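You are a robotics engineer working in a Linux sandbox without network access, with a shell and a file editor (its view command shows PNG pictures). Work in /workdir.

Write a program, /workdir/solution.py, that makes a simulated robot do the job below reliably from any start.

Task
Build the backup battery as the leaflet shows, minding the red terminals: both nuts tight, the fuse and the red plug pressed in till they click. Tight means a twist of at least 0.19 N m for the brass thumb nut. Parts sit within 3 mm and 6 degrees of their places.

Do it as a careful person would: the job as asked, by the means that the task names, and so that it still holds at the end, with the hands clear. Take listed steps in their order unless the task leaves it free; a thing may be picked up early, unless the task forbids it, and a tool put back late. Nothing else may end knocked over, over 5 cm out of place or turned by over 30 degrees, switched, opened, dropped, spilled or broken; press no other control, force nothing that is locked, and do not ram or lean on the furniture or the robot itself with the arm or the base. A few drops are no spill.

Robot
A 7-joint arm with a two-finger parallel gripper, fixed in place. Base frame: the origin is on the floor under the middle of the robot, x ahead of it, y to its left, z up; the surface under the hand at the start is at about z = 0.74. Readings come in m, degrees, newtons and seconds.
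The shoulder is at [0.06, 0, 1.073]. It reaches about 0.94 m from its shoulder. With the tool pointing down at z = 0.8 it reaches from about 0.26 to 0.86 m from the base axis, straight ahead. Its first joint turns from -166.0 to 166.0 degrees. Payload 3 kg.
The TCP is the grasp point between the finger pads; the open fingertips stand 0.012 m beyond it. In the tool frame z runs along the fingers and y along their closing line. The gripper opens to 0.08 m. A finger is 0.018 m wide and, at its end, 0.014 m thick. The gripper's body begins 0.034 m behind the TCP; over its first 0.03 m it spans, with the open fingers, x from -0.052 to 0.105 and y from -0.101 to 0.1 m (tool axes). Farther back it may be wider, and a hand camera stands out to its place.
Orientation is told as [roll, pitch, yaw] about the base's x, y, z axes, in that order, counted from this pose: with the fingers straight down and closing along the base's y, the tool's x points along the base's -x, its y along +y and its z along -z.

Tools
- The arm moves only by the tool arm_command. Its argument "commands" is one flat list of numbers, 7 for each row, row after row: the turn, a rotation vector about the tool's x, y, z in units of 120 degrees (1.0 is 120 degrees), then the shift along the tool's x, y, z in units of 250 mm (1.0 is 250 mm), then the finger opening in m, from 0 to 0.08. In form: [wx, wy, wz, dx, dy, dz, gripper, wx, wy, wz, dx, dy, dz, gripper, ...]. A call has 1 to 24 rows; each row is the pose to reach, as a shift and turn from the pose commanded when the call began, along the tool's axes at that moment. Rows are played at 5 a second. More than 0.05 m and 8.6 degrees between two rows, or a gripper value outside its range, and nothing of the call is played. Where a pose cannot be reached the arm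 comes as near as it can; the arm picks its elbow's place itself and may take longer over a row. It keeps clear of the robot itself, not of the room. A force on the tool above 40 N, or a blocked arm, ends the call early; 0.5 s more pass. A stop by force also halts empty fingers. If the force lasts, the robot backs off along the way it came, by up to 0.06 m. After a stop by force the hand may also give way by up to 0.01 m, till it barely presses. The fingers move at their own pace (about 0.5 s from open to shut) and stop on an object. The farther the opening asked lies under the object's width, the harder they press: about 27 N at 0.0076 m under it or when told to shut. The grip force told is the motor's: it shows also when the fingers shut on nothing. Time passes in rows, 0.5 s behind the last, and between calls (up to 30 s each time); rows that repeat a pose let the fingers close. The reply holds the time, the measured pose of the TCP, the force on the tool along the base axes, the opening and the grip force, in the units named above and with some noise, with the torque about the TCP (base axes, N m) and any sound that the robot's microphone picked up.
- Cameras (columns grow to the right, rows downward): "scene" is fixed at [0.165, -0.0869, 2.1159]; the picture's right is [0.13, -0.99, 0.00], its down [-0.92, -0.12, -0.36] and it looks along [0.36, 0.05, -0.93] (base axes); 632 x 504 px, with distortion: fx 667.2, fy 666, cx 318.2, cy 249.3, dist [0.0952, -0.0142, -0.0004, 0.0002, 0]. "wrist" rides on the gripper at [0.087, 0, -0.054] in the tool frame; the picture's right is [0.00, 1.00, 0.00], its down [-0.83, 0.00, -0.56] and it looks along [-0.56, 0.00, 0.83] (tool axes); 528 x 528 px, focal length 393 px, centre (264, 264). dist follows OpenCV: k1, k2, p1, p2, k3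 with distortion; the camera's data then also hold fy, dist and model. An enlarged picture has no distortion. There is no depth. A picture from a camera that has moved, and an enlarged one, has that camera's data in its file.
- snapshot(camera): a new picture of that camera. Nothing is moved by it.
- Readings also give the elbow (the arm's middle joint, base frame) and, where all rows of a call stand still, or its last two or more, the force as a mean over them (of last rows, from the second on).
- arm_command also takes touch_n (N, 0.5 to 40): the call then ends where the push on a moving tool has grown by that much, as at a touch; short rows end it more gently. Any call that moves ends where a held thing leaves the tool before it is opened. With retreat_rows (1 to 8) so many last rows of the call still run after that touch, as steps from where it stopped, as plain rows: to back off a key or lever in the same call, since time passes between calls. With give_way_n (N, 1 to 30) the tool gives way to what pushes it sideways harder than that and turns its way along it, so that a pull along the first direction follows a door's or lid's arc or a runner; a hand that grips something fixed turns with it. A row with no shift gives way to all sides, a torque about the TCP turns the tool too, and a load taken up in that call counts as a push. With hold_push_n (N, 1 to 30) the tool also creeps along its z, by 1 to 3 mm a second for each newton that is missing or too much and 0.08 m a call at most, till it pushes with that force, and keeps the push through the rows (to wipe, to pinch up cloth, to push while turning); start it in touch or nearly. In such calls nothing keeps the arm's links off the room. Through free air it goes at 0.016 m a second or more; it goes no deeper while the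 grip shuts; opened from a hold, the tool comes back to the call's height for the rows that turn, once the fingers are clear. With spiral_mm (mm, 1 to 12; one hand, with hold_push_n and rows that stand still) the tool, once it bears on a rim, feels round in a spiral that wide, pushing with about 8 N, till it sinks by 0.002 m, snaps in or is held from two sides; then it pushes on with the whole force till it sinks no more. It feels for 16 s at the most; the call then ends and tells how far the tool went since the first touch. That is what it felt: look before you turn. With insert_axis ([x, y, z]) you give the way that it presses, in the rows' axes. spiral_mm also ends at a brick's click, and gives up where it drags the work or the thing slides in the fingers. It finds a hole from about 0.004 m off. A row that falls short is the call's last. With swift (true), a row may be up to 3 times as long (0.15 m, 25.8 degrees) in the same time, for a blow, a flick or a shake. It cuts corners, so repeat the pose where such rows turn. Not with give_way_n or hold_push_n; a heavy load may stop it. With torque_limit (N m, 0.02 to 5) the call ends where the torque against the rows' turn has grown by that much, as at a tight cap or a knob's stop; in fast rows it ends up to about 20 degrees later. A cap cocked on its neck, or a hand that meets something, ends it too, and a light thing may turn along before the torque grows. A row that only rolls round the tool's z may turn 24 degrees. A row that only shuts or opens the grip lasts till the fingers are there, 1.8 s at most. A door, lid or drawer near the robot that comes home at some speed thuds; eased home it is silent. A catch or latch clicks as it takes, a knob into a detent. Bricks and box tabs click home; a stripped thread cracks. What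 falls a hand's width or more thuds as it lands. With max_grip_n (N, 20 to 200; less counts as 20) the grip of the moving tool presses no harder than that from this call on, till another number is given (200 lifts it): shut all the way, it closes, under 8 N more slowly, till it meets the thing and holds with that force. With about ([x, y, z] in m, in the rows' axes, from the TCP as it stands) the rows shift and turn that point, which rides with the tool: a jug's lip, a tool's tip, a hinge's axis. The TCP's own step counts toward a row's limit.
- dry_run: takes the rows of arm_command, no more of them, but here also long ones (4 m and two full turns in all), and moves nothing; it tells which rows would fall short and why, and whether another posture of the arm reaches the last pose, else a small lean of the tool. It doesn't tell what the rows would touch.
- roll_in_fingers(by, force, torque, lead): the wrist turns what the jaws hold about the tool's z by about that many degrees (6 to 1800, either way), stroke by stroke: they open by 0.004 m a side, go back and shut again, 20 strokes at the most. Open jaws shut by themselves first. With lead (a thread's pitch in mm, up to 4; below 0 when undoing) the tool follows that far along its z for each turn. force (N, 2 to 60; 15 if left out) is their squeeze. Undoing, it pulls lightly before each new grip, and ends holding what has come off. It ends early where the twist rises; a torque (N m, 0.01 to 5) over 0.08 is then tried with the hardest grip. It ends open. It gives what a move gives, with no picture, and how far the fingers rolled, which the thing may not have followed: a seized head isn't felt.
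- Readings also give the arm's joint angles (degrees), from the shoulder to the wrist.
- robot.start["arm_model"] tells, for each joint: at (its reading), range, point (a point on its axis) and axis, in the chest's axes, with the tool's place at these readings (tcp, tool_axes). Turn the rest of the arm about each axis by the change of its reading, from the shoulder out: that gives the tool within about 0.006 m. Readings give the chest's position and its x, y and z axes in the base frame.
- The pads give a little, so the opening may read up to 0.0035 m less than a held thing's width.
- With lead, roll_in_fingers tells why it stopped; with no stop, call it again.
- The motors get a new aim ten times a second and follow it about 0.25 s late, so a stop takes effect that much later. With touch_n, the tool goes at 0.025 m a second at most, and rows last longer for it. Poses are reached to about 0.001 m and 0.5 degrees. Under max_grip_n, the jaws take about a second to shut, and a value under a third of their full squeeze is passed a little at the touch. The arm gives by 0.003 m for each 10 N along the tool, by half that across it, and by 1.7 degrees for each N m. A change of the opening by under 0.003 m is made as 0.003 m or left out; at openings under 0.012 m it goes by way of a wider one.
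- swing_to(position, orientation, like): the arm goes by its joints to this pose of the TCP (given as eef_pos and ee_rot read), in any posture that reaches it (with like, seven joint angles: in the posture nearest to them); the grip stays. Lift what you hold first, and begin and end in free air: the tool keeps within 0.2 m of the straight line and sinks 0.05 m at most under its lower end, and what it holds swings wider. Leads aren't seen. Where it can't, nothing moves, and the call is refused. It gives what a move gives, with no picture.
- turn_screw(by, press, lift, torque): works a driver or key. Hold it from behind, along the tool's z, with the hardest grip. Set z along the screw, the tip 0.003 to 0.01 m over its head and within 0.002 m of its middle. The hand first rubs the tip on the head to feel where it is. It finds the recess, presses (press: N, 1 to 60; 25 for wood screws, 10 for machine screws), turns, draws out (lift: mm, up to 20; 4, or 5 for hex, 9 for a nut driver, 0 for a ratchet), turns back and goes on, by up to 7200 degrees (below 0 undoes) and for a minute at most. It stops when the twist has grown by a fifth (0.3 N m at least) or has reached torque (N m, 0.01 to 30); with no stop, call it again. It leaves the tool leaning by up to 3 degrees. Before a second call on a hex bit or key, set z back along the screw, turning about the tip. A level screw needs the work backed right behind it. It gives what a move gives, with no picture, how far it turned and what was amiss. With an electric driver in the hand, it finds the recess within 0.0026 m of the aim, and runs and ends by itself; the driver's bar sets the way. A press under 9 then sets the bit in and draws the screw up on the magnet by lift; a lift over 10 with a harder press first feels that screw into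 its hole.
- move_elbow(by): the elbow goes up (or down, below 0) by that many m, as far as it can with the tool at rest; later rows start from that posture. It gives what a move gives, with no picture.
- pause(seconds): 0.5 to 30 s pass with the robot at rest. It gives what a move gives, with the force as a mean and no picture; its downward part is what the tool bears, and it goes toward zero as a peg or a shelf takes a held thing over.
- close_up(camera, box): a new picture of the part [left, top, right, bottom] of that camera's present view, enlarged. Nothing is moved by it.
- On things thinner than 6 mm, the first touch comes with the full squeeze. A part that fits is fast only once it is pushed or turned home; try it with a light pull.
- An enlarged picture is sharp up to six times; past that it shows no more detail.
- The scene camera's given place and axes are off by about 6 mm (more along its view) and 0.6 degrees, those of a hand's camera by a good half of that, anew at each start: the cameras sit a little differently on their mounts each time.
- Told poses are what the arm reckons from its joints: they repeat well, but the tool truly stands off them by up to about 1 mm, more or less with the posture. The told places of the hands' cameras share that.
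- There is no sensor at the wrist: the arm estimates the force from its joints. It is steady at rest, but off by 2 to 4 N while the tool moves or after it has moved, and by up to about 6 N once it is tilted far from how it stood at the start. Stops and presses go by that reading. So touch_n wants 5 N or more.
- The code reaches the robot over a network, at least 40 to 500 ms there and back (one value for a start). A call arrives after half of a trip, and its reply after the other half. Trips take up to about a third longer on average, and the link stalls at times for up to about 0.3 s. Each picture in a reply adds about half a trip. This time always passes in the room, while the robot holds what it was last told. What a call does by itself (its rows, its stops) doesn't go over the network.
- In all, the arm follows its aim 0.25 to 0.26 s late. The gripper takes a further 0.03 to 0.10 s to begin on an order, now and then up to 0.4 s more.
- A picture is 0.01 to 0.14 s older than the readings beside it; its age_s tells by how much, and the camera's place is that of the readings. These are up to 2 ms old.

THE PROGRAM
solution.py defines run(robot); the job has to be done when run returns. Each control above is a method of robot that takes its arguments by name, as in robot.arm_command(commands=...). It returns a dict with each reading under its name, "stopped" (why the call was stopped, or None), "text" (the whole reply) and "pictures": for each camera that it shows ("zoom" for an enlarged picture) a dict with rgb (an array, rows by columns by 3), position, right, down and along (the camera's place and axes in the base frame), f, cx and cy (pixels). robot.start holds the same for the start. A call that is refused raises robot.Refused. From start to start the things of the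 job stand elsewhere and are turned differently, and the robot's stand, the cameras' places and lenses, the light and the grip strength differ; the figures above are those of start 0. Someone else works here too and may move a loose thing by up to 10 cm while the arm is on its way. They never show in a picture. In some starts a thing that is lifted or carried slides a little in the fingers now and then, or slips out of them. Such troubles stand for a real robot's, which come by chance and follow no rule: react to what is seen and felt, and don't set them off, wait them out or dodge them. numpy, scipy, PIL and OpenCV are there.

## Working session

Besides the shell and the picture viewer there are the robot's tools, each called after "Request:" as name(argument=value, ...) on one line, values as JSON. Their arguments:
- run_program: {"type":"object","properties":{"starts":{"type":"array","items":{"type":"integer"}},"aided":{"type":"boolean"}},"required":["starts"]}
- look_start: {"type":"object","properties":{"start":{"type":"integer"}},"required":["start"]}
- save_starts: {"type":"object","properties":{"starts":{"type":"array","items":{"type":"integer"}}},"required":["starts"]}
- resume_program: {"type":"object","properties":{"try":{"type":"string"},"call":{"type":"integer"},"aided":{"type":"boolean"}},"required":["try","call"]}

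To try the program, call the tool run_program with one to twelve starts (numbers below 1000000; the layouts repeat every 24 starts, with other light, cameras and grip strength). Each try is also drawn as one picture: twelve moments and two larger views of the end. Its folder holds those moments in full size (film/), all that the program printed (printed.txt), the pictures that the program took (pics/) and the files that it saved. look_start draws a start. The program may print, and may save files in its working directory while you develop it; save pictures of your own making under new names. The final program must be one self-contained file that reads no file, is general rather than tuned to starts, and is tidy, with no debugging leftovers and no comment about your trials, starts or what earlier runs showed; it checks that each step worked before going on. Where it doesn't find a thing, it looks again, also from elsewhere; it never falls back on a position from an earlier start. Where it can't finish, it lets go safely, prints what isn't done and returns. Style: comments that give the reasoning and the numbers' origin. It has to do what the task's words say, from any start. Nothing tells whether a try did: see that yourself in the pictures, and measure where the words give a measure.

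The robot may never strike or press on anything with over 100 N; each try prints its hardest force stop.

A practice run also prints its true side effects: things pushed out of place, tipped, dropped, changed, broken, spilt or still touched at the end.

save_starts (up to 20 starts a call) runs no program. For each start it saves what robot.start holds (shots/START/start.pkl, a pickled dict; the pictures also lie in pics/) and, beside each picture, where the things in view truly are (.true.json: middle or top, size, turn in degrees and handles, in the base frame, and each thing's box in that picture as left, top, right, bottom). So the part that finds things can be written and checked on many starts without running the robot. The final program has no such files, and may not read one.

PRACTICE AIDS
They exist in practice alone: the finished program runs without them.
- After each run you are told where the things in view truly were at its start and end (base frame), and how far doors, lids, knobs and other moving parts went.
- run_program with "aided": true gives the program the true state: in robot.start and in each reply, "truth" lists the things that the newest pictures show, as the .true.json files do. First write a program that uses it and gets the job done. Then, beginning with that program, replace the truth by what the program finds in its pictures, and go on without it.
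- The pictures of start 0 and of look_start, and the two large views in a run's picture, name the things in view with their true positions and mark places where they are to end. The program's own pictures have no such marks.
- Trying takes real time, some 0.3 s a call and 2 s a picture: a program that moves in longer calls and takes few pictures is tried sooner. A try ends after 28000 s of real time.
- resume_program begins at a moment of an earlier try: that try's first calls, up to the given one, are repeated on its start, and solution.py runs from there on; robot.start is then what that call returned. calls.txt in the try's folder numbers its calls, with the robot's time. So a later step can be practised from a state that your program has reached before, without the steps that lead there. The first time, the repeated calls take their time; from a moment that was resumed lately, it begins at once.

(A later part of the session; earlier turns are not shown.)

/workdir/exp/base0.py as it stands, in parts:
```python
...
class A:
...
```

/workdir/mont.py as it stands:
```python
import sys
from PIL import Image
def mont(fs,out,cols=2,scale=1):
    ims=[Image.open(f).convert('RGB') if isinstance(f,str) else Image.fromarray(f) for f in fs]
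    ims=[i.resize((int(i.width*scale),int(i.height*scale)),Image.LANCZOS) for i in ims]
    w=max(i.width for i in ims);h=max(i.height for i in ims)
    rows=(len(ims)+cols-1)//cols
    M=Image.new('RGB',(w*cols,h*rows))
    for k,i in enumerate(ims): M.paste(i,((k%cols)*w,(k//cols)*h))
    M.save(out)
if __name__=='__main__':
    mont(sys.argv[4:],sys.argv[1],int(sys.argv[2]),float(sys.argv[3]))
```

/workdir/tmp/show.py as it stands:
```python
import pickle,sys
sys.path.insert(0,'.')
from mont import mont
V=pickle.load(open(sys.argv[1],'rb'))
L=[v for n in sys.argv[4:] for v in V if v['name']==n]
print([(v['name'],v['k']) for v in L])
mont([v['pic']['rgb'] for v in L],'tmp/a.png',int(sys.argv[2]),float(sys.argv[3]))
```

View /workdir/tmp/a.png

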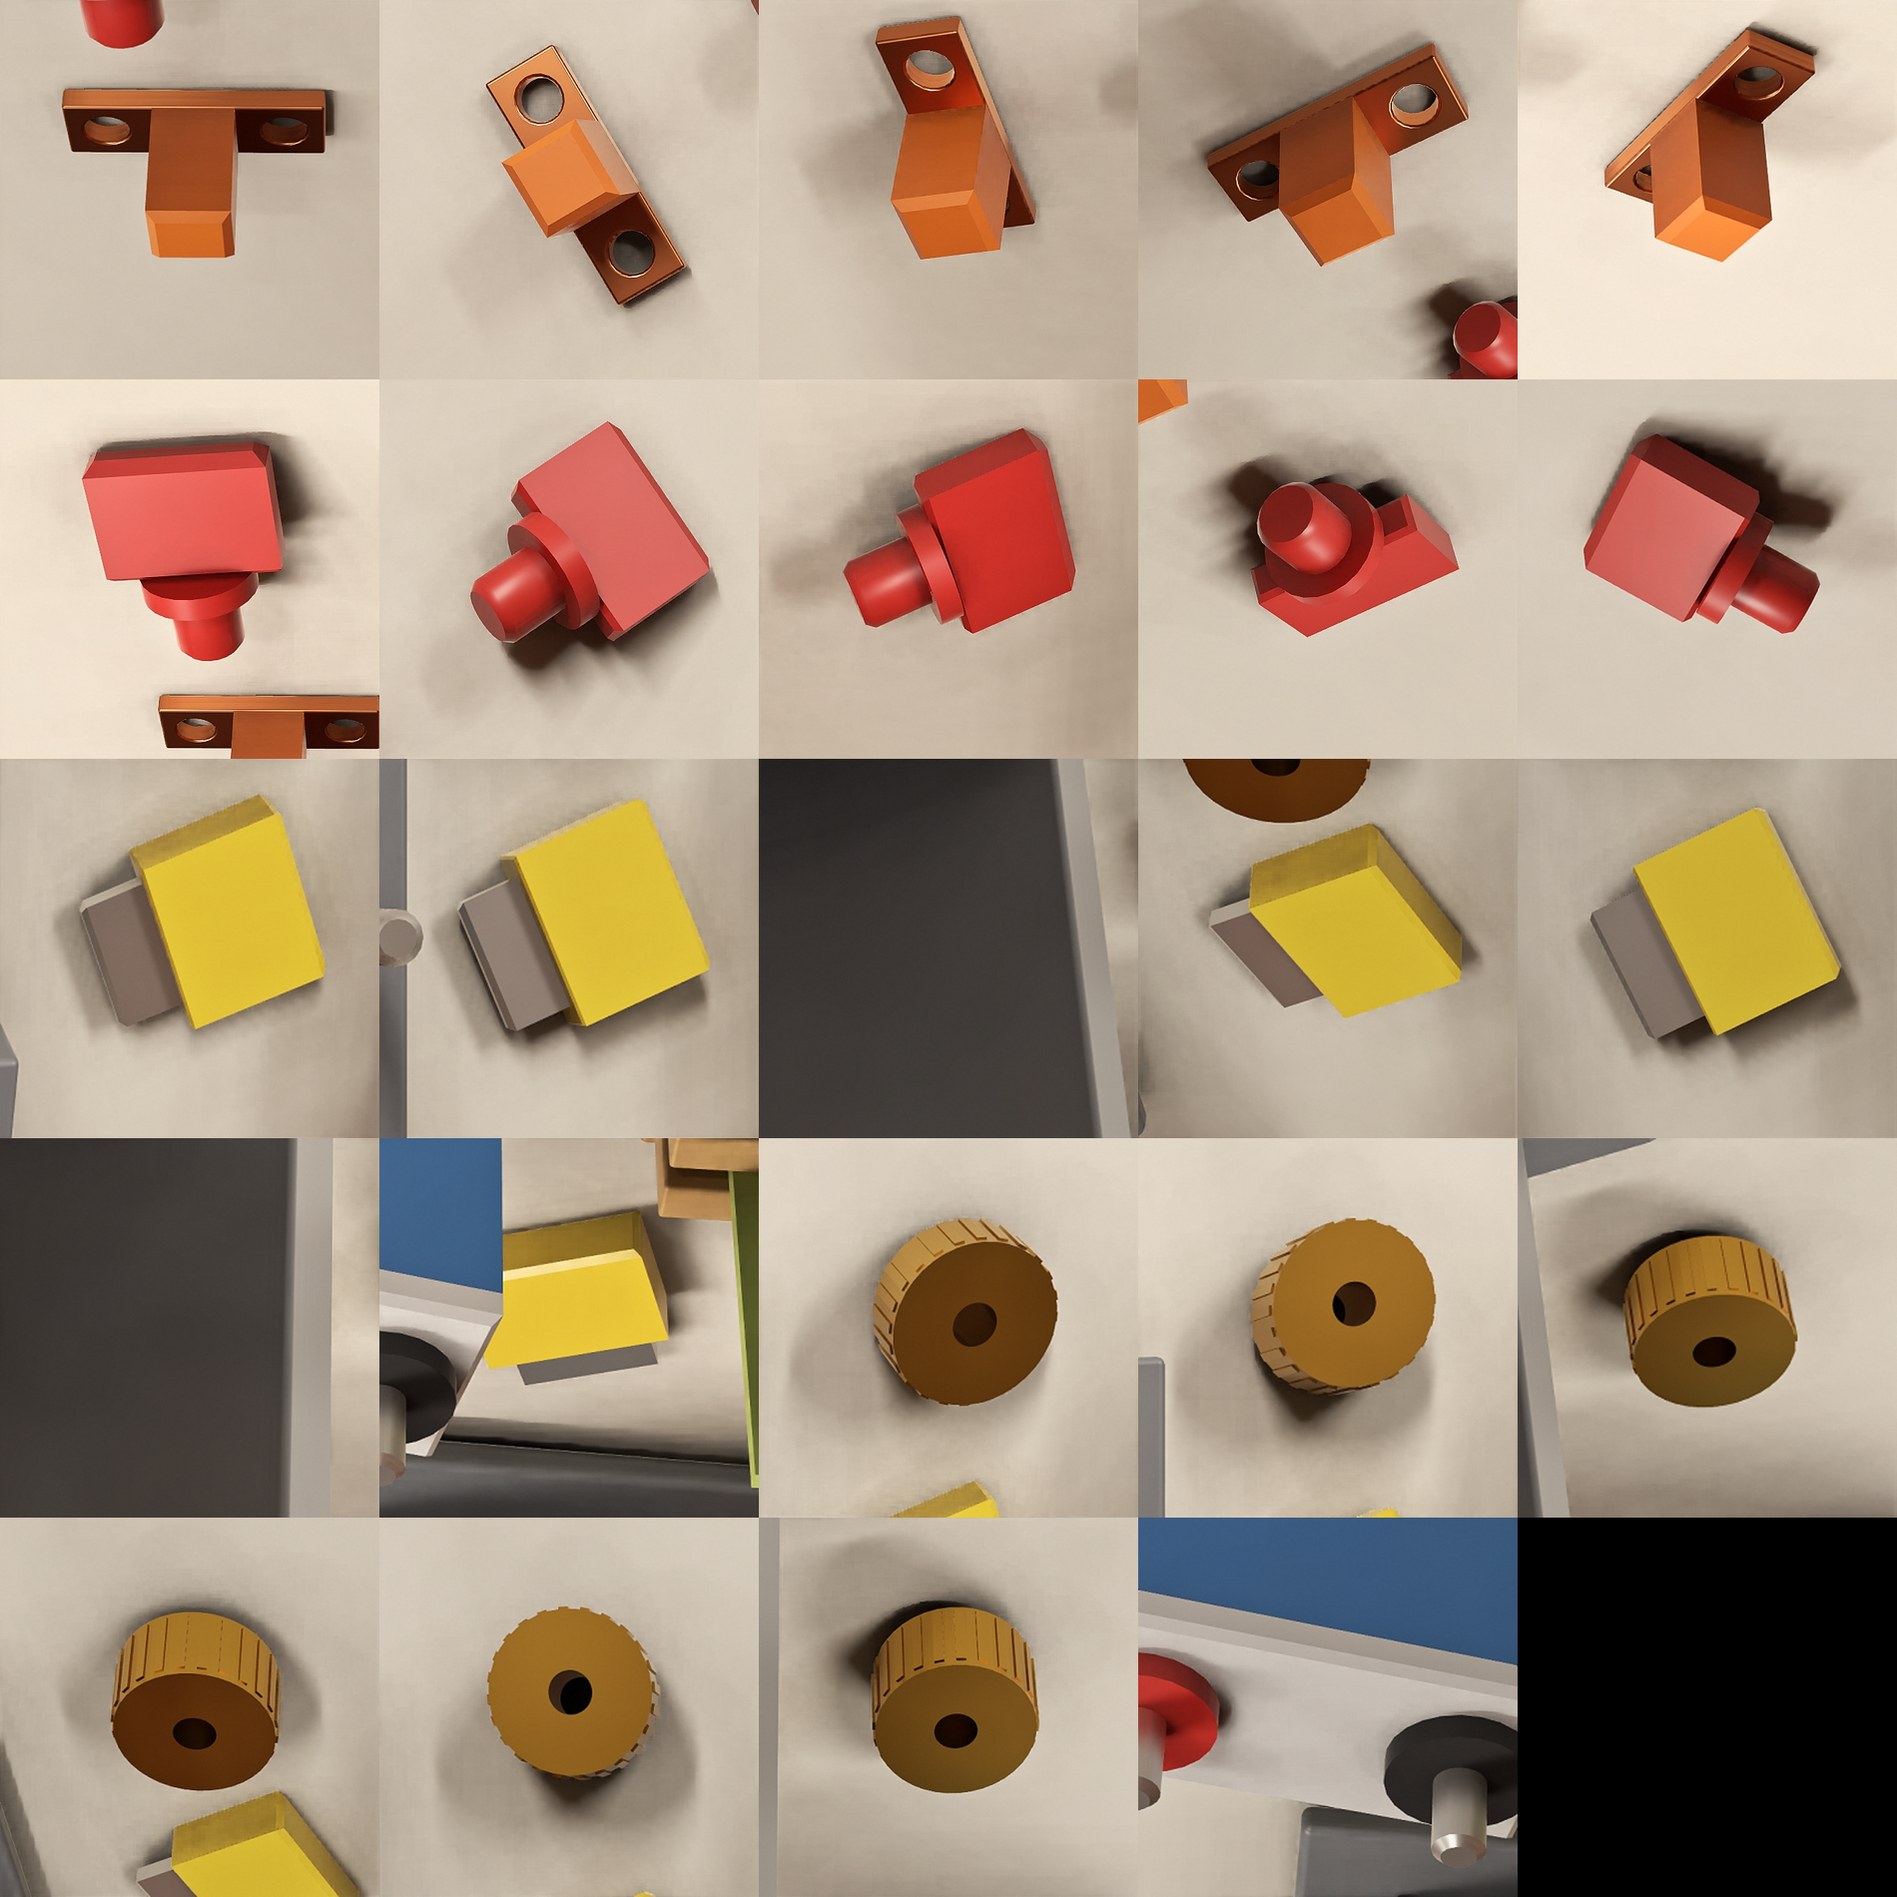

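```bash
cd /workdir
cat > src/a_geom.py <<'E'
import numpy as np
import cv2
from scipy.spatial.transform import Rotation

MM = 0.001
UP = np.array([0.0, 0.0, 1.0])
DOWN = np.diag([-1.0, 1.0, -1.0])  # the tool's axes at roll = pitch = yaw = 0


# ---------------------------------------------------------------- poses

def unit(v):
    v = np.asarray(v, float)
    return v / np.maximum(np.linalg.norm(v, axis=-1, keepdims=True), 1e-12)


def turn(rotvec):
    return Rotation.from_rotvec(rotvec).as_matrix()


def rx(deg):
    return turn([np.radians(deg), 0, 0])


def ry(deg):
    return turn([0, np.radians(deg), 0])


def rz(deg):
    return turn([0, 0, np.radians(deg)])


def pose(R=None, p=(0, 0, 0)):
    T = np.eye(4)
    if R is not None:
        T[:3, :3] = R
    T[:3, 3] = p
    return T


def shift(x=0.0, y=0.0, z=0.0):
    return pose(None, (x, y, z))


def inv(T):
    return pose(T[:3, :3].T, -T[:3, :3].T @ T[:3, 3])


def apply(T, points):
    return np.asarray(points, float) @ T[:3, :3].T + T[:3, 3]


def rotvec_of(R):
    return Rotation.from_matrix(R).as_rotvec()


def angle_between(a, b):
    return float(np.degrees(np.arccos(np.clip(unit(a) @ unit(b), -1, 1))))


def gap(A, B):
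    """Distance (m) and angle (degrees) between two poses."""
    return (float(np.linalg.norm(A[:3, 3] - B[:3, 3])),
            float(np.degrees(np.linalg.norm(rotvec_of(A[:3, :3].T @ B[:3, :3])))))


def between(A, B, s):
    w = rotvec_of(A[:3, :3].T @ B[:3, :3])
    return pose(A[:3, :3] @ turn(w * s), A[:3, 3] + (B[:3, 3] - A[:3, 3]) * s)


def heading(v):
    return float(np.degrees(np.arctan2(v[1], v[0])))


def wrap(deg):
    return (deg + 180.0) % 360.0 - 180.0


def upright(T):
    """The pose with its tilt taken out."""
    return pose(rz(heading(T[:3, 0])), T[:3, 3])

E
cat > src/b_kin.py <<'E'

# ---------------------------------------------------------------- arm kinematics

class Kinematics:
    """The arm as robot.start["arm_model"] gives it; works on batches of postures (degrees)."""

    def __init__(self, start):
        model = start["arm_model"]
        chest = pose(np.array(start["chest axes"], float).T, start["chest position"])
        self.at = np.array(model["at"], float)
        self.lo, self.hi = np.array(model["range"], float).T
        self.points = apply(chest, model["point"])
        self.axes = unit(np.array(model["axis"], float) @ chest[:3, :3].T)
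        axes = Rotation.from_matrix(np.array(model["tool_axes"], float).T).as_matrix()
        self.tool = chest @ pose(axes, model["tcp"])
        self.cross = np.array([np.cross(np.eye(3), a) for a in self.axes])

    def forward(self, q):
        """Tool poses, and each joint's point and axis."""
        q = np.radians(np.atleast_2d(q) - self.at)
        n = len(q)
        R, t = np.tile(np.eye(3), (n, 1, 1)), np.zeros((n, 3))
        points, axes = np.empty((n, 7, 3)), np.empty((n, 7, 3))
        for j in range(7):
            points[:, j] = R @ self.points[j] + t
            axes[:, j] = R @ self.axes[j]
            K, a = self.cross[j], q[:, j, None, None]
            R = R @ (np.eye(3) + np.sin(a) * K + (1 - np.cos(a)) * (K @ K))
            t = points[:, j] - R @ self.points[j]
        T = np.tile(np.eye(4), (n, 1, 1))
        T[:, :3, :3] = R @ self.tool[:3, :3]
        T[:, :3, 3] = R @ self.tool[:3, 3] + t
        return T, points, axes

    def solve(self, goals, seeds, steps=40, margin=6.0, relax=0.0):
        """Damped least squares from the seeds. relax draws the spare freedom to an upright elbow
        and away from the joints' ends. Returns the postures and which of them reach."""
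        goals = np.asarray(goals).reshape(-1, 4, 4)
        q = np.array(np.broadcast_to(seeds, (len(goals), 7)), float)
        lo, hi = self.lo + margin, self.hi - margin
        for k in range(steps + 1):
            T, points, axes = self.forward(q)
            dp = goals[:, :3, 3] - T[:, :3, 3]
            dw = Rotation.from_matrix(goals[:, :3, :3] @ T[:, :3, :3].transpose(0, 2, 1)).as_rotvec()
            if k == steps:
                break
            error = np.concatenate([dp, 0.3 * dw], 1)
            error *= np.minimum(1, 0.15 / (np.linalg.norm(error, axis=1, keepdims=True) + 1e-9))
            J = np.concatenate([np.cross(axes, T[:, None, :3, 3] - points), 0.3 * axes], 2).transpose(0, 2, 1)
            wish = np.zeros_like(q)
            if relax and k < steps - 6:
                wish = np.clip(lo + 25 - q, 0, None) - np.clip(q - hi + 25, 0, None)
                wish[:, 2] -= 0.3 * q[:, 2]
                wish = np.radians(wish) * relax
            rest = error - (J @ wish[..., None])[..., 0]
            Jt = J.transpose(0, 2, 1)
            step = wish + (Jt @ np.linalg.solve(J @ Jt + 2e-4 * np.eye(6), rest[..., None]))[..., 0]
            q = np.clip(q + np.degrees(step), lo, hi)
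        return q, (np.linalg.norm(dp, axis=1) < 0.001) & (np.linalg.norm(dw, axis=1) < 0.006)

    def postures(self, goals):
        """An elbow-up posture for each goal, tried from both ends of the last joint's range."""
        goals = np.asarray(goals).reshape(-1, 4, 4)
        wrists = goals[:, :3, 3] - 0.2 * goals[:, :3, 2]
        seeds = np.tile([0.0, 15, 0, 110, 0, 60, 0], (len(goals), 1))
        seeds[:, 0] = np.degrees(np.arctan2(wrists[:, 1], wrists[:, 0] - self.points[0, 0]))
        seeds[:, 6] = -45
        T = self.forward(seeds)[0]
        local = T[:, :3, :3].transpose(0, 2, 1) @ goals[:, :3, :3]
        roll = np.degrees(np.arctan2(local[:, 1, 0] - local[:, 0, 1], local[:, 0, 0] + local[:, 1, 1]))
        seeds[:, 6] = np.clip(-45 + roll, self.lo[6] + 10, self.hi[6] - 10)
        return self.solve(goals, seeds, relax=0.3)

    def room(self, q):
        """Degrees left to the nearest joint end."""
        return np.minimum(q - self.lo, self.hi - q).min(-1)

E
cat > tmp/t.py <<'E'
exec(open('src/a_geom.py').read());exec(open('src/b_kin.py').read())
import pickle,time
s=pickle.load(open('shots/0/start.pkl','rb'));K=Kinematics(s)
V=[v for v in pickle.load(open('tmp/views0.pkl','rb')) if v['name']=='full']
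for v in V[:13]:
    q,ok=K.postures(v['T'])
    print(np.round(gap(K.forward(v['q'])[0][0],v['T']),4),ok,q.round(0))
t=time.time();q,ok=K.postures([pose(rz(y)@DOWN,[r,0,.76]) for r in np.linspace(.7,.9,21) for y in range(-180,180,15)]);print(time.time()-t,ok.reshape(21,-1).sum(1))
for lean in (0,10,20,30,45):
    rr=np.linspace(.7,1.1,81);q,ok=K.postures([pose(ry(-lean)@DOWN,[r,0,.78]) for r in rr]);print(lean,rr[ok].max(),q[ok][-1].round(0))
E
python3 tmp/t.py
```

```text
[0.0008 0.036 ] [ True] [[-13.  -9.   0. 121.   0.  68. -13.]]
[0.001 0.12 ] [ True] [[ -9.  39.  -0.  49.  -4. 116. -10.]]
[0.0007 0.0481] [ True] [[ -32.    8.    1.  105.   15.   71. -107.]]
[0.0008 0.0741] [ True] [[ 10.  -6.  -1. 124. -17.  60.  87.]]
[0.0004 0.0513] [False] [[ 10. -30.  -3. 168. -16.  16.  22.]]
[0.0006 0.0533] [ True] [[ 5. 30.  0. 77.  2. 99.  5.]]
[0.0005 0.109 ] [ True] [[ -20.    5.    1.  123.   29.   60. -115.]]
[0.0005 0.1025] [False] [[ 59.  17. -30. 111. -17.  63. 113.]]
[0.0009 0.1289] [ True] [[-28.   2.  -2. 146. -52.  24.  96.]]
[0.0005 0.0593] [ True] [[-35.  34.  -0.  86.  -7.  84. -13.]]
[0.0004 0.0676] [ True] [[-48.   2.   1. 145.  38.  25. -81.]]
[0.0008 0.0413] [ True] [[ -54.   26.    1.  103.   18.   63. -133.]]
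[0.0004 0.0602] [False] [[ 13.  29. -41. 110.   1.  55. 113.]]
0.09008407592773438 [24 24 24 24 24 24 24 24 23 23 23 23 23 23 23 23 21  0  0  0  0]
0 0.86 [ 0. 78. -0. 35.  0. 67.  0.]
10 0.895 [ 0. 84. -0. 27.  0. 59.  0.]
20 0.92 [ 0. 82. -0. 33.  0. 45.  0.]
30 0.9400000000000001 [ 0. 84. -0. 34.  0. 32.  0.]
45 0.9550000000000001 [ 0. 88. -0. 35. -0. 12.  0.]
```

```bash
cd /workdir; cat > exp/base1.py <<'E'
import time, os, pickle
class A:
    def __init__(s,robot):
        s.r=robot; s.last=robot.start; s.g=s.last['opening']; s.K=Kinematics(robot.start)
    def T(s):
        return pose(Rotation.from_euler('xyz',s.last['ee_rot'],degrees=True).as_matrix()@DOWN,s.last['eef_pos'])
    def go(s,T,g=None,step=0.045,ang=8,hold=0,**kw):
        if g is not None: s.g=g
        D=np.linalg.inv(s.T())@T
        w=Rotation.from_matrix(D[:3,:3]).as_rotvec(degrees=True); d=D[:3,3]
        n=max(1,int(np.ceil(max(np.linalg.norm(d)/step,np.linalg.norm(w)/ang))))
        rows=[]
        for i in list(range(1,n+1))+[n]*hold: rows+=list(w*i/n/120)+list(d*i/n/.25)+[s.g]
        s.last=s.r.arm_command(commands=[float(x) for x in rows],**kw)
        return s.last
    def swing(s,T):
        q,ok=s.K.postures(T)
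        if not ok[0]: return False
        s.last=s.r.swing_to(position=T[:3,3].tolist(),orientation=Rotation.from_matrix(T[:3,:3]@DOWN).as_euler('xyz',degrees=True).tolist(),like=q[0].tolist())
        return True
    def zoom(s,pic,P,size,cam='wrist'):
        d=np.array(P)-pic['position']; z=d@pic['along']
        u=pic['cx']+pic['f']*(d@pic['right'])/z; v=pic['cy']+pic['f']*(d@pic['down'])/z
        h=pic['f']*size/z/2
        H,W=pic['rgb'].shape[:2]
        return s.r.close_up(camera=cam,box=[float(np.clip(u-h,0,W)),float(np.clip(v-h,0,H)),float(np.clip(u+h,0,W)),float(np.clip(v+h,0,H))])
def view(P,dist,yaw,pitch=0,off=12):
    R=rz(yaw)@ry(pitch)@DOWN
    a=np.radians(34.25-off)
    d=R@np.array([-np.sin(a),0,np.cos(a)])
    c=np.array(P)-d*dist
    return pose(R,c-R@np.array([.087,0,-.054]))
E
cat src/a_geom.py src/b_kin.py exp/base1.py > solution.py; cat >> solution.py <<'E'
def run(robot):
    a=A(robot); out=[]
    O={'lid':([0.878,-0.243,0.764],.21),'stand':([0.69,-0.31,0.75],.22),'nut2':([0.556,-0.122,0.748],.05)}
    V=[([0.80,-0.27,0.76],.36,-20,-25,['lid','stand']),([0.80,-0.27,0.76],.40,-70,-25,['lid','stand']),([0.80,-0.27,0.76],.36,30,-20,['lid','stand']),([0.80,-0.27,0.76],.36,-10,0,['lid','stand']),([0.878,-0.243,0.764],.36,-90,-35,['lid']),([0.878,-0.243,0.764],.36,45,-25,['lid'])]
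    for k,(P,d,y,p,names) in enumerate(V):
        T=view(P,d,y,p,off=8)
        if not a.swing(T): print('no',k); continue
        print(k,T[:3,3].round(3),a.last['eef_pos'],a.last['t'],a.last['joint angles'],a.K.postures(T)[0].round(0))
        pic=robot.snapshot(camera='wrist')['pictures']['wrist']
        out.append(dict(k=k+20,name='full',pic=pic,T=a.T(),q=a.last['joint angles']))
        for n in names:
            out.append(dict(k=k+20,name=n,pic=a.zoom(pic,*O[n])['pictures']['zoom'],T=a.T()))
    sc=robot.start['pictures']['scene']
    # gripper seen from the scene camera: its view line is the viewing direction
    P=np.array([0.55,-0.05,1.25]); d=unit(P-sc['position'])
    for k,(z,x,g) in enumerate([([0,1,0],'side',.08),([0,1,0],'cam',.08),([0,1,0],'back',.03),([0,-1,0],'side',0.)]):
        z=unit(z-d*(d@np.array(z,float)))
        if x=='side': y=d; xx=np.cross(y,z)
        elif x=='cam': xx=-d; y=np.cross(z,xx)
        else: xx=d; y=np.cross(z,xx)
        T=pose(np.array([xx,y,z]).T,P+0.05*z)
        if not a.swing(T): print('nog',k); continue
        a.go(T,g=g,hold=4)
        out.append(dict(k=k+30,name='hand',pic=a.zoom(sc,P-0.04*z,.30,'scene')['pictures']['zoom'],T=a.T(),g=a.last['opening']))
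        out.append(dict(k=k+30,name='hand',pic=a.zoom(sc,P+0.03*z,.13,'scene')['pictures']['zoom'],T=a.T(),g=a.last['opening']))
    a.swing(pose(DOWN,[0.45,0.0,1.05]))
    for k,g in enumerate([.08,.05,.025,0]):
        a.go(a.T(),g=g,hold=4)
        out.append(dict(k=k+40,name='fing',pic=robot.snapshot(camera='wrist')['pictures']['wrist'],T=a.T(),g=a.last['opening']))
        print(g,a.last['opening'],a.last['grip_force'])
    pickle.dump(out,open('/workdir/tmp/views1.pkl','wb'))
E
```

```text
(no output)
```

Request:
run_program(starts=[0])

```text
start 0: the program ran to its end; ended at 51 s after 40 calls; force stops 0; side effects: none; picture: runs/005_start0/film.png
truly, at the start (base frame, m): battery frame middle [0.643, -0.114, 0.821], turned -88.0 degrees; blue battery cell middle [0.621, 0.326, 0.79], turned -75.0 degrees; blue battery cell middle [0.581, 0.108, 0.79], turned 83.0 degrees; blue battery cell middle [0.762, 0.168, 0.79], turned -168.0 degrees; blue battery cell middle [0.578, 0.268, 0.79], turned 90.0 degrees; green cell divider middle [0.669, 0.164, 0.796], turned -85.0 degrees; orange cell link middle [0.48, -0.413, 0.753], turned -170.0 degrees; green cell divider middle [0.673, 0.121, 0.796], turned -85.0 degrees; orange cell link middle [0.74, -0.192, 0.753], turned -6.0 degrees; green cell divider middle [0.676, 0.084, 0.796], turned -85.0 degrees; orange cell link middle [0.756, -0.143, 0.753], turned -152.0 degrees; black battery lid middle [0.878, -0.243, 0.764], turned -4.0 degrees; brass thumb nut middle [0.59, 0.016, 0.748], turned -86.0 degrees; brass thumb nut middle [0.556, -0.122, 0.748], turned -64.0 degrees; yellow fuse middle [0.641, 0.019, 0.744], turned -65.0 degrees; red isolator plug middle [0.461,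 -0.355, 0.749], turned 105.0 degrees
truly, at the end (base frame, m): battery frame middle [0.643, -0.114, 0.821], turned -88.0 degrees; blue battery cell middle [0.621, 0.326, 0.79], turned -75.0 degrees; blue battery cell middle [0.581, 0.108, 0.79], turned 83.0 degrees; blue battery cell middle [0.762, 0.168, 0.79], turned -168.0 degrees; blue battery cell middle [0.578, 0.268, 0.79], turned 90.0 degrees; green cell divider middle [0.669, 0.164, 0.796], turned -85.0 degrees; orange cell link middle [0.48, -0.413, 0.753], turned -170.0 degrees; green cell divider middle [0.673, 0.121, 0.796], turned -85.0 degrees; orange cell link middle [0.74, -0.192, 0.753], turned -6.0 degrees; green cell divider middle [0.676, 0.084, 0.796], turned -85.0 degrees; orange cell link middle [0.756, -0.143, 0.753], turned -152.0 degrees; black battery lid middle [0.878, -0.243, 0.764], turned -4.0 degrees; brass thumb nut middle [0.59, 0.016, 0.748], turned -86.0 degrees; brass thumb nut middle [0.556, -0.122, 0.748], turned -64.0 degrees; yellow fuse middle [0.641, 0.019, 0.744], turned -65.0 degrees; red isolator plug middle [0.461, -0.355, 0.749], turned 105.0 degrees
0 [ 0.632 -0.209  0.973] [0.632, -0.2089, 0.9733] 1.8 [-19.0, 9.9, -1.1, 130.9, 0.2, 14.4, -0.2] [[-20.  10.   0. 131.   0.  14.  -0.]]
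1 [ 0.728 -0.072  0.998] [0.7281, -0.0724, 0.9977] 5.7 [1.0, 21.7, -3.0, 103.3, -29.7, 49.6, 87.0] [[ -0.  22.  -2. 103. -30.  49.  87.]]
2 [ 0.662 -0.35   0.988] [0.6618, -0.3498, 0.9879] 11.1 [-36.7, 26.2, 3.7, 97.6, 21.5, 49.2, -76.4] [[-35.  26.   1.  98.  23.  49. -77.]]
3 [ 0.729 -0.257  1.029] [0.7292, -0.2573, 1.0287] 14.3 [-20.3, 32.9, -0.9, 77.7, 0.4, 69.5, -11.1] [[-21.  33.   0.  78.   0.  69. -11.]]
no 4
5 [ 0.751 -0.37   0.977] [0.7512, -0.3697, 0.9771] 17.7 [-34.7, 47.3, 2.4, 64.2, 25.1, 65.2, -88.1] [[-34.  48.   2.  64.  26.  66. -88.]]
nog 0
0.08 0.08 0.1
0.05 0.0499 0.0
0.025 0.0251 0.1
0 0.0 20.7
```

```bash
cd /workdir; python3 tmp/show.py tmp/views1.pkl 4 0.75 hand fing; cp tmp/a.png tmp/b.png;  python3 tmp/show.py tmp/views1.pkl 3 0.9 lid
```

```text
[('hand', 31), ('hand', 31), ('hand', 32), ('hand', 32), ('hand', 33), ('hand', 33), ('fing', 40), ('fing', 41), ('fing', 42), ('fing', 43)]
[('lid', 20), ('lid', 21), ('lid', 22), ('lid', 23), ('lid', 25)]
```

View /workdir/tmp/a.png

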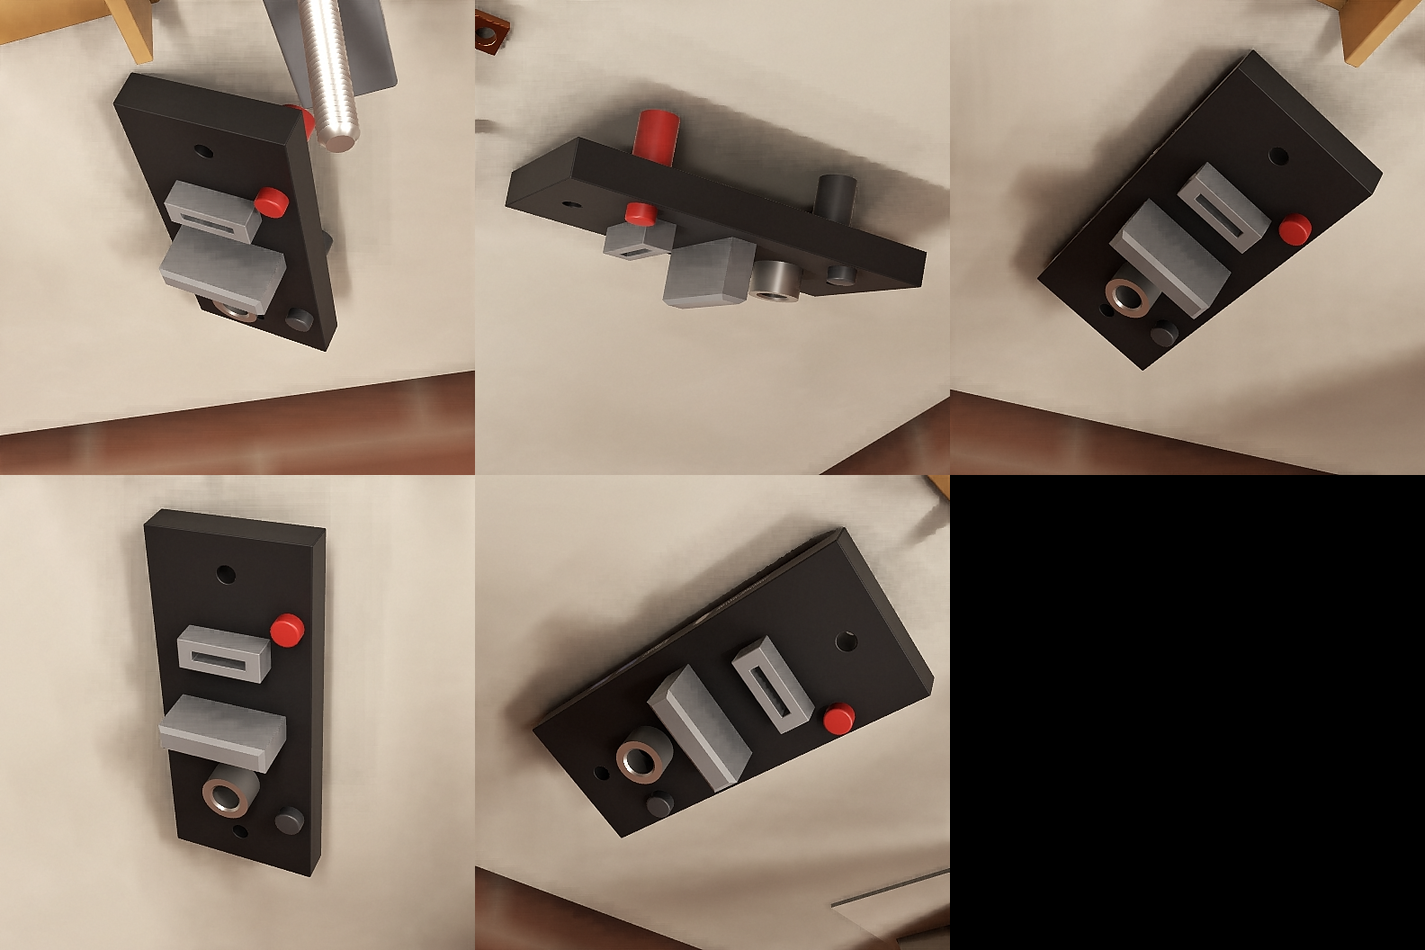

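View /workdir/tmp/b.png

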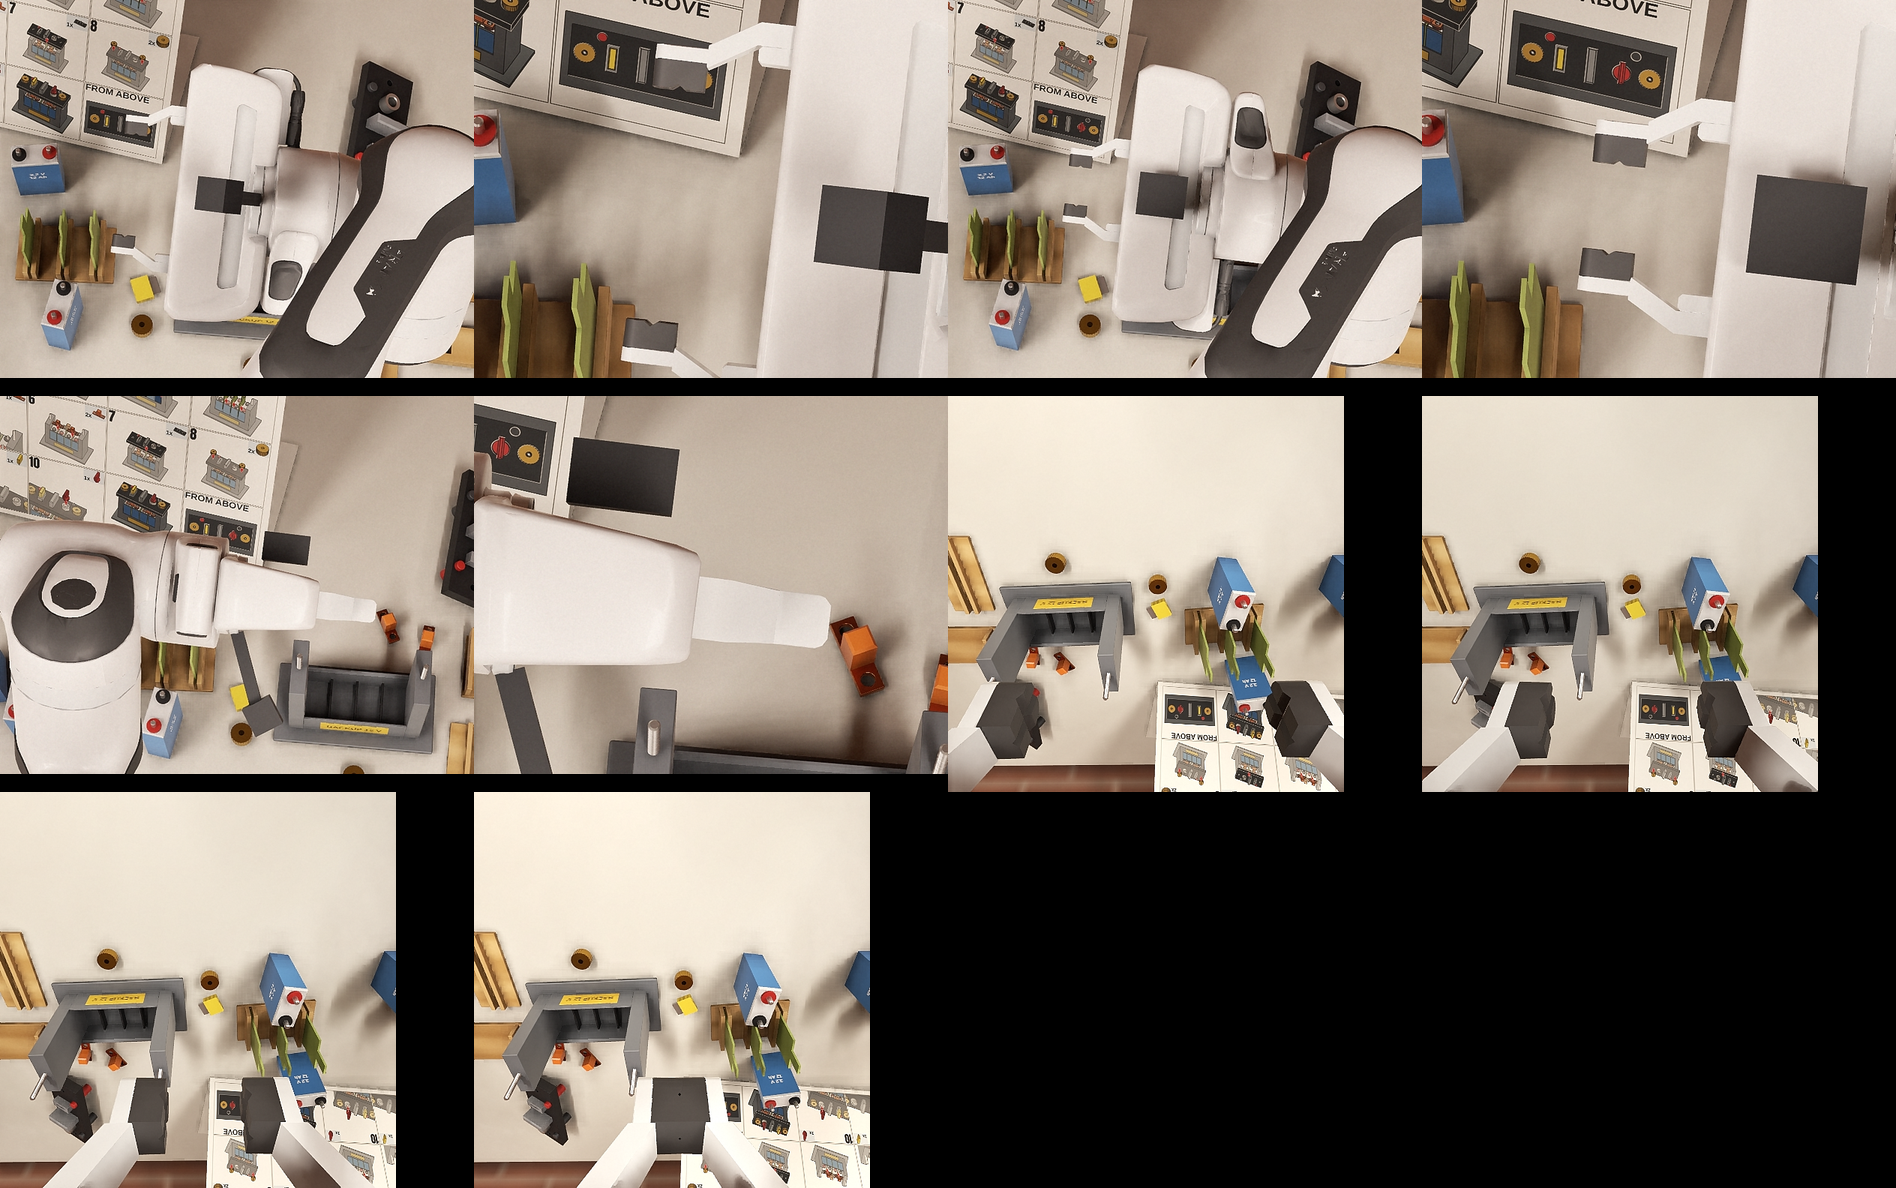

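```bash
cd /workdir; cat > exp/ortho.py <<'E'
exec(open('/workdir/src/a_geom.py').read())
import pickle,sys
sys.path.insert(0,'/workdir')
from mont import mont
def proj(pic,P):
    d=P-pic['position'];z=d@pic['along']
    return np.stack([pic['cx']+pic['f']*(d@pic['right'])/z,pic['cy']+pic['f']*(d@pic['down'])/z],-1)
def ortho(pic,T,ax,rng,val=0,s=4,step=10):
    # plane ax=(i,j) of frame T, rng in mm
    i,j=ax;k=3-i-j
    a=np.arange(rng[0],rng[1],1/s);b=np.arange(rng[2],rng[3],1/s)
    P=np.zeros((len(b),len(a),3));P[...,i]=a[None];P[...,j]=b[:,None];P[...,k]=val
    uv=proj(pic,apply(T,P*MM)).astype(np.float32)-0.5
    im=cv2.remap(pic['rgb'],uv[...,0],uv[...,1],cv2.INTER_CUBIC);o=im.copy()
    for x in range(int(np.ceil(rng[0]/step))*step,rng[1],step):
        cv2.line(o,(int((x-rng[0])*s),0),(int((x-rng[0])*s),len(b)),(0,255,255) if x else (255,0,255),1)
    for y in range(int(np.ceil(rng[2]/step))*step,rng[3],step):
        cv2.line(o,(0,int((y-rng[2])*s)),(len(a),int((y-rng[2])*s)),(0,255,255) if y else (255,0,255),1)
    im=cv2.addWeighted(im,.6,o,.4,0)
    for x in range(int(np.ceil(rng[0]/step/2))*step*2,rng[1],step*2): cv2.putText(im,str(x),(int((x-rng[0])*s)-8,12),0,.4,(0,0,255),1)
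    for y in range(int(np.ceil(rng[2]/step/2))*step*2,rng[3],step*2): cv2.putText(im,str(y),(0,int((y-rng[2])*s)+4),0,.4,(0,0,255),1)
    return im
E
cat > tmp/t.py <<'E'
exec(open('exp/ortho.py').read())
V=[v for v in pickle.load(open('tmp/views1.pkl','rb')) if v['name']=='hand']
a=ortho(V[4]['pic'],V[4]['T'],(2,0),(-230,30,-90,130),s=3)
b=ortho(V[2]['pic'],V[2]['T'],(2,1),(-230,30,-110,110),s=3)
c=ortho(V[3]['pic'],V[3]['T'],(2,1),(-55,35,-40,45),s=7.5,step=5)
d=ortho(V[5]['pic'],V[5]['T'],(2,0),(-75,25,-55,30),s=7.5,step=5)
mont([a,b,c,d],'tmp/a.png',2)
E
python3 tmp/t.py
```

```text
(no output)
```

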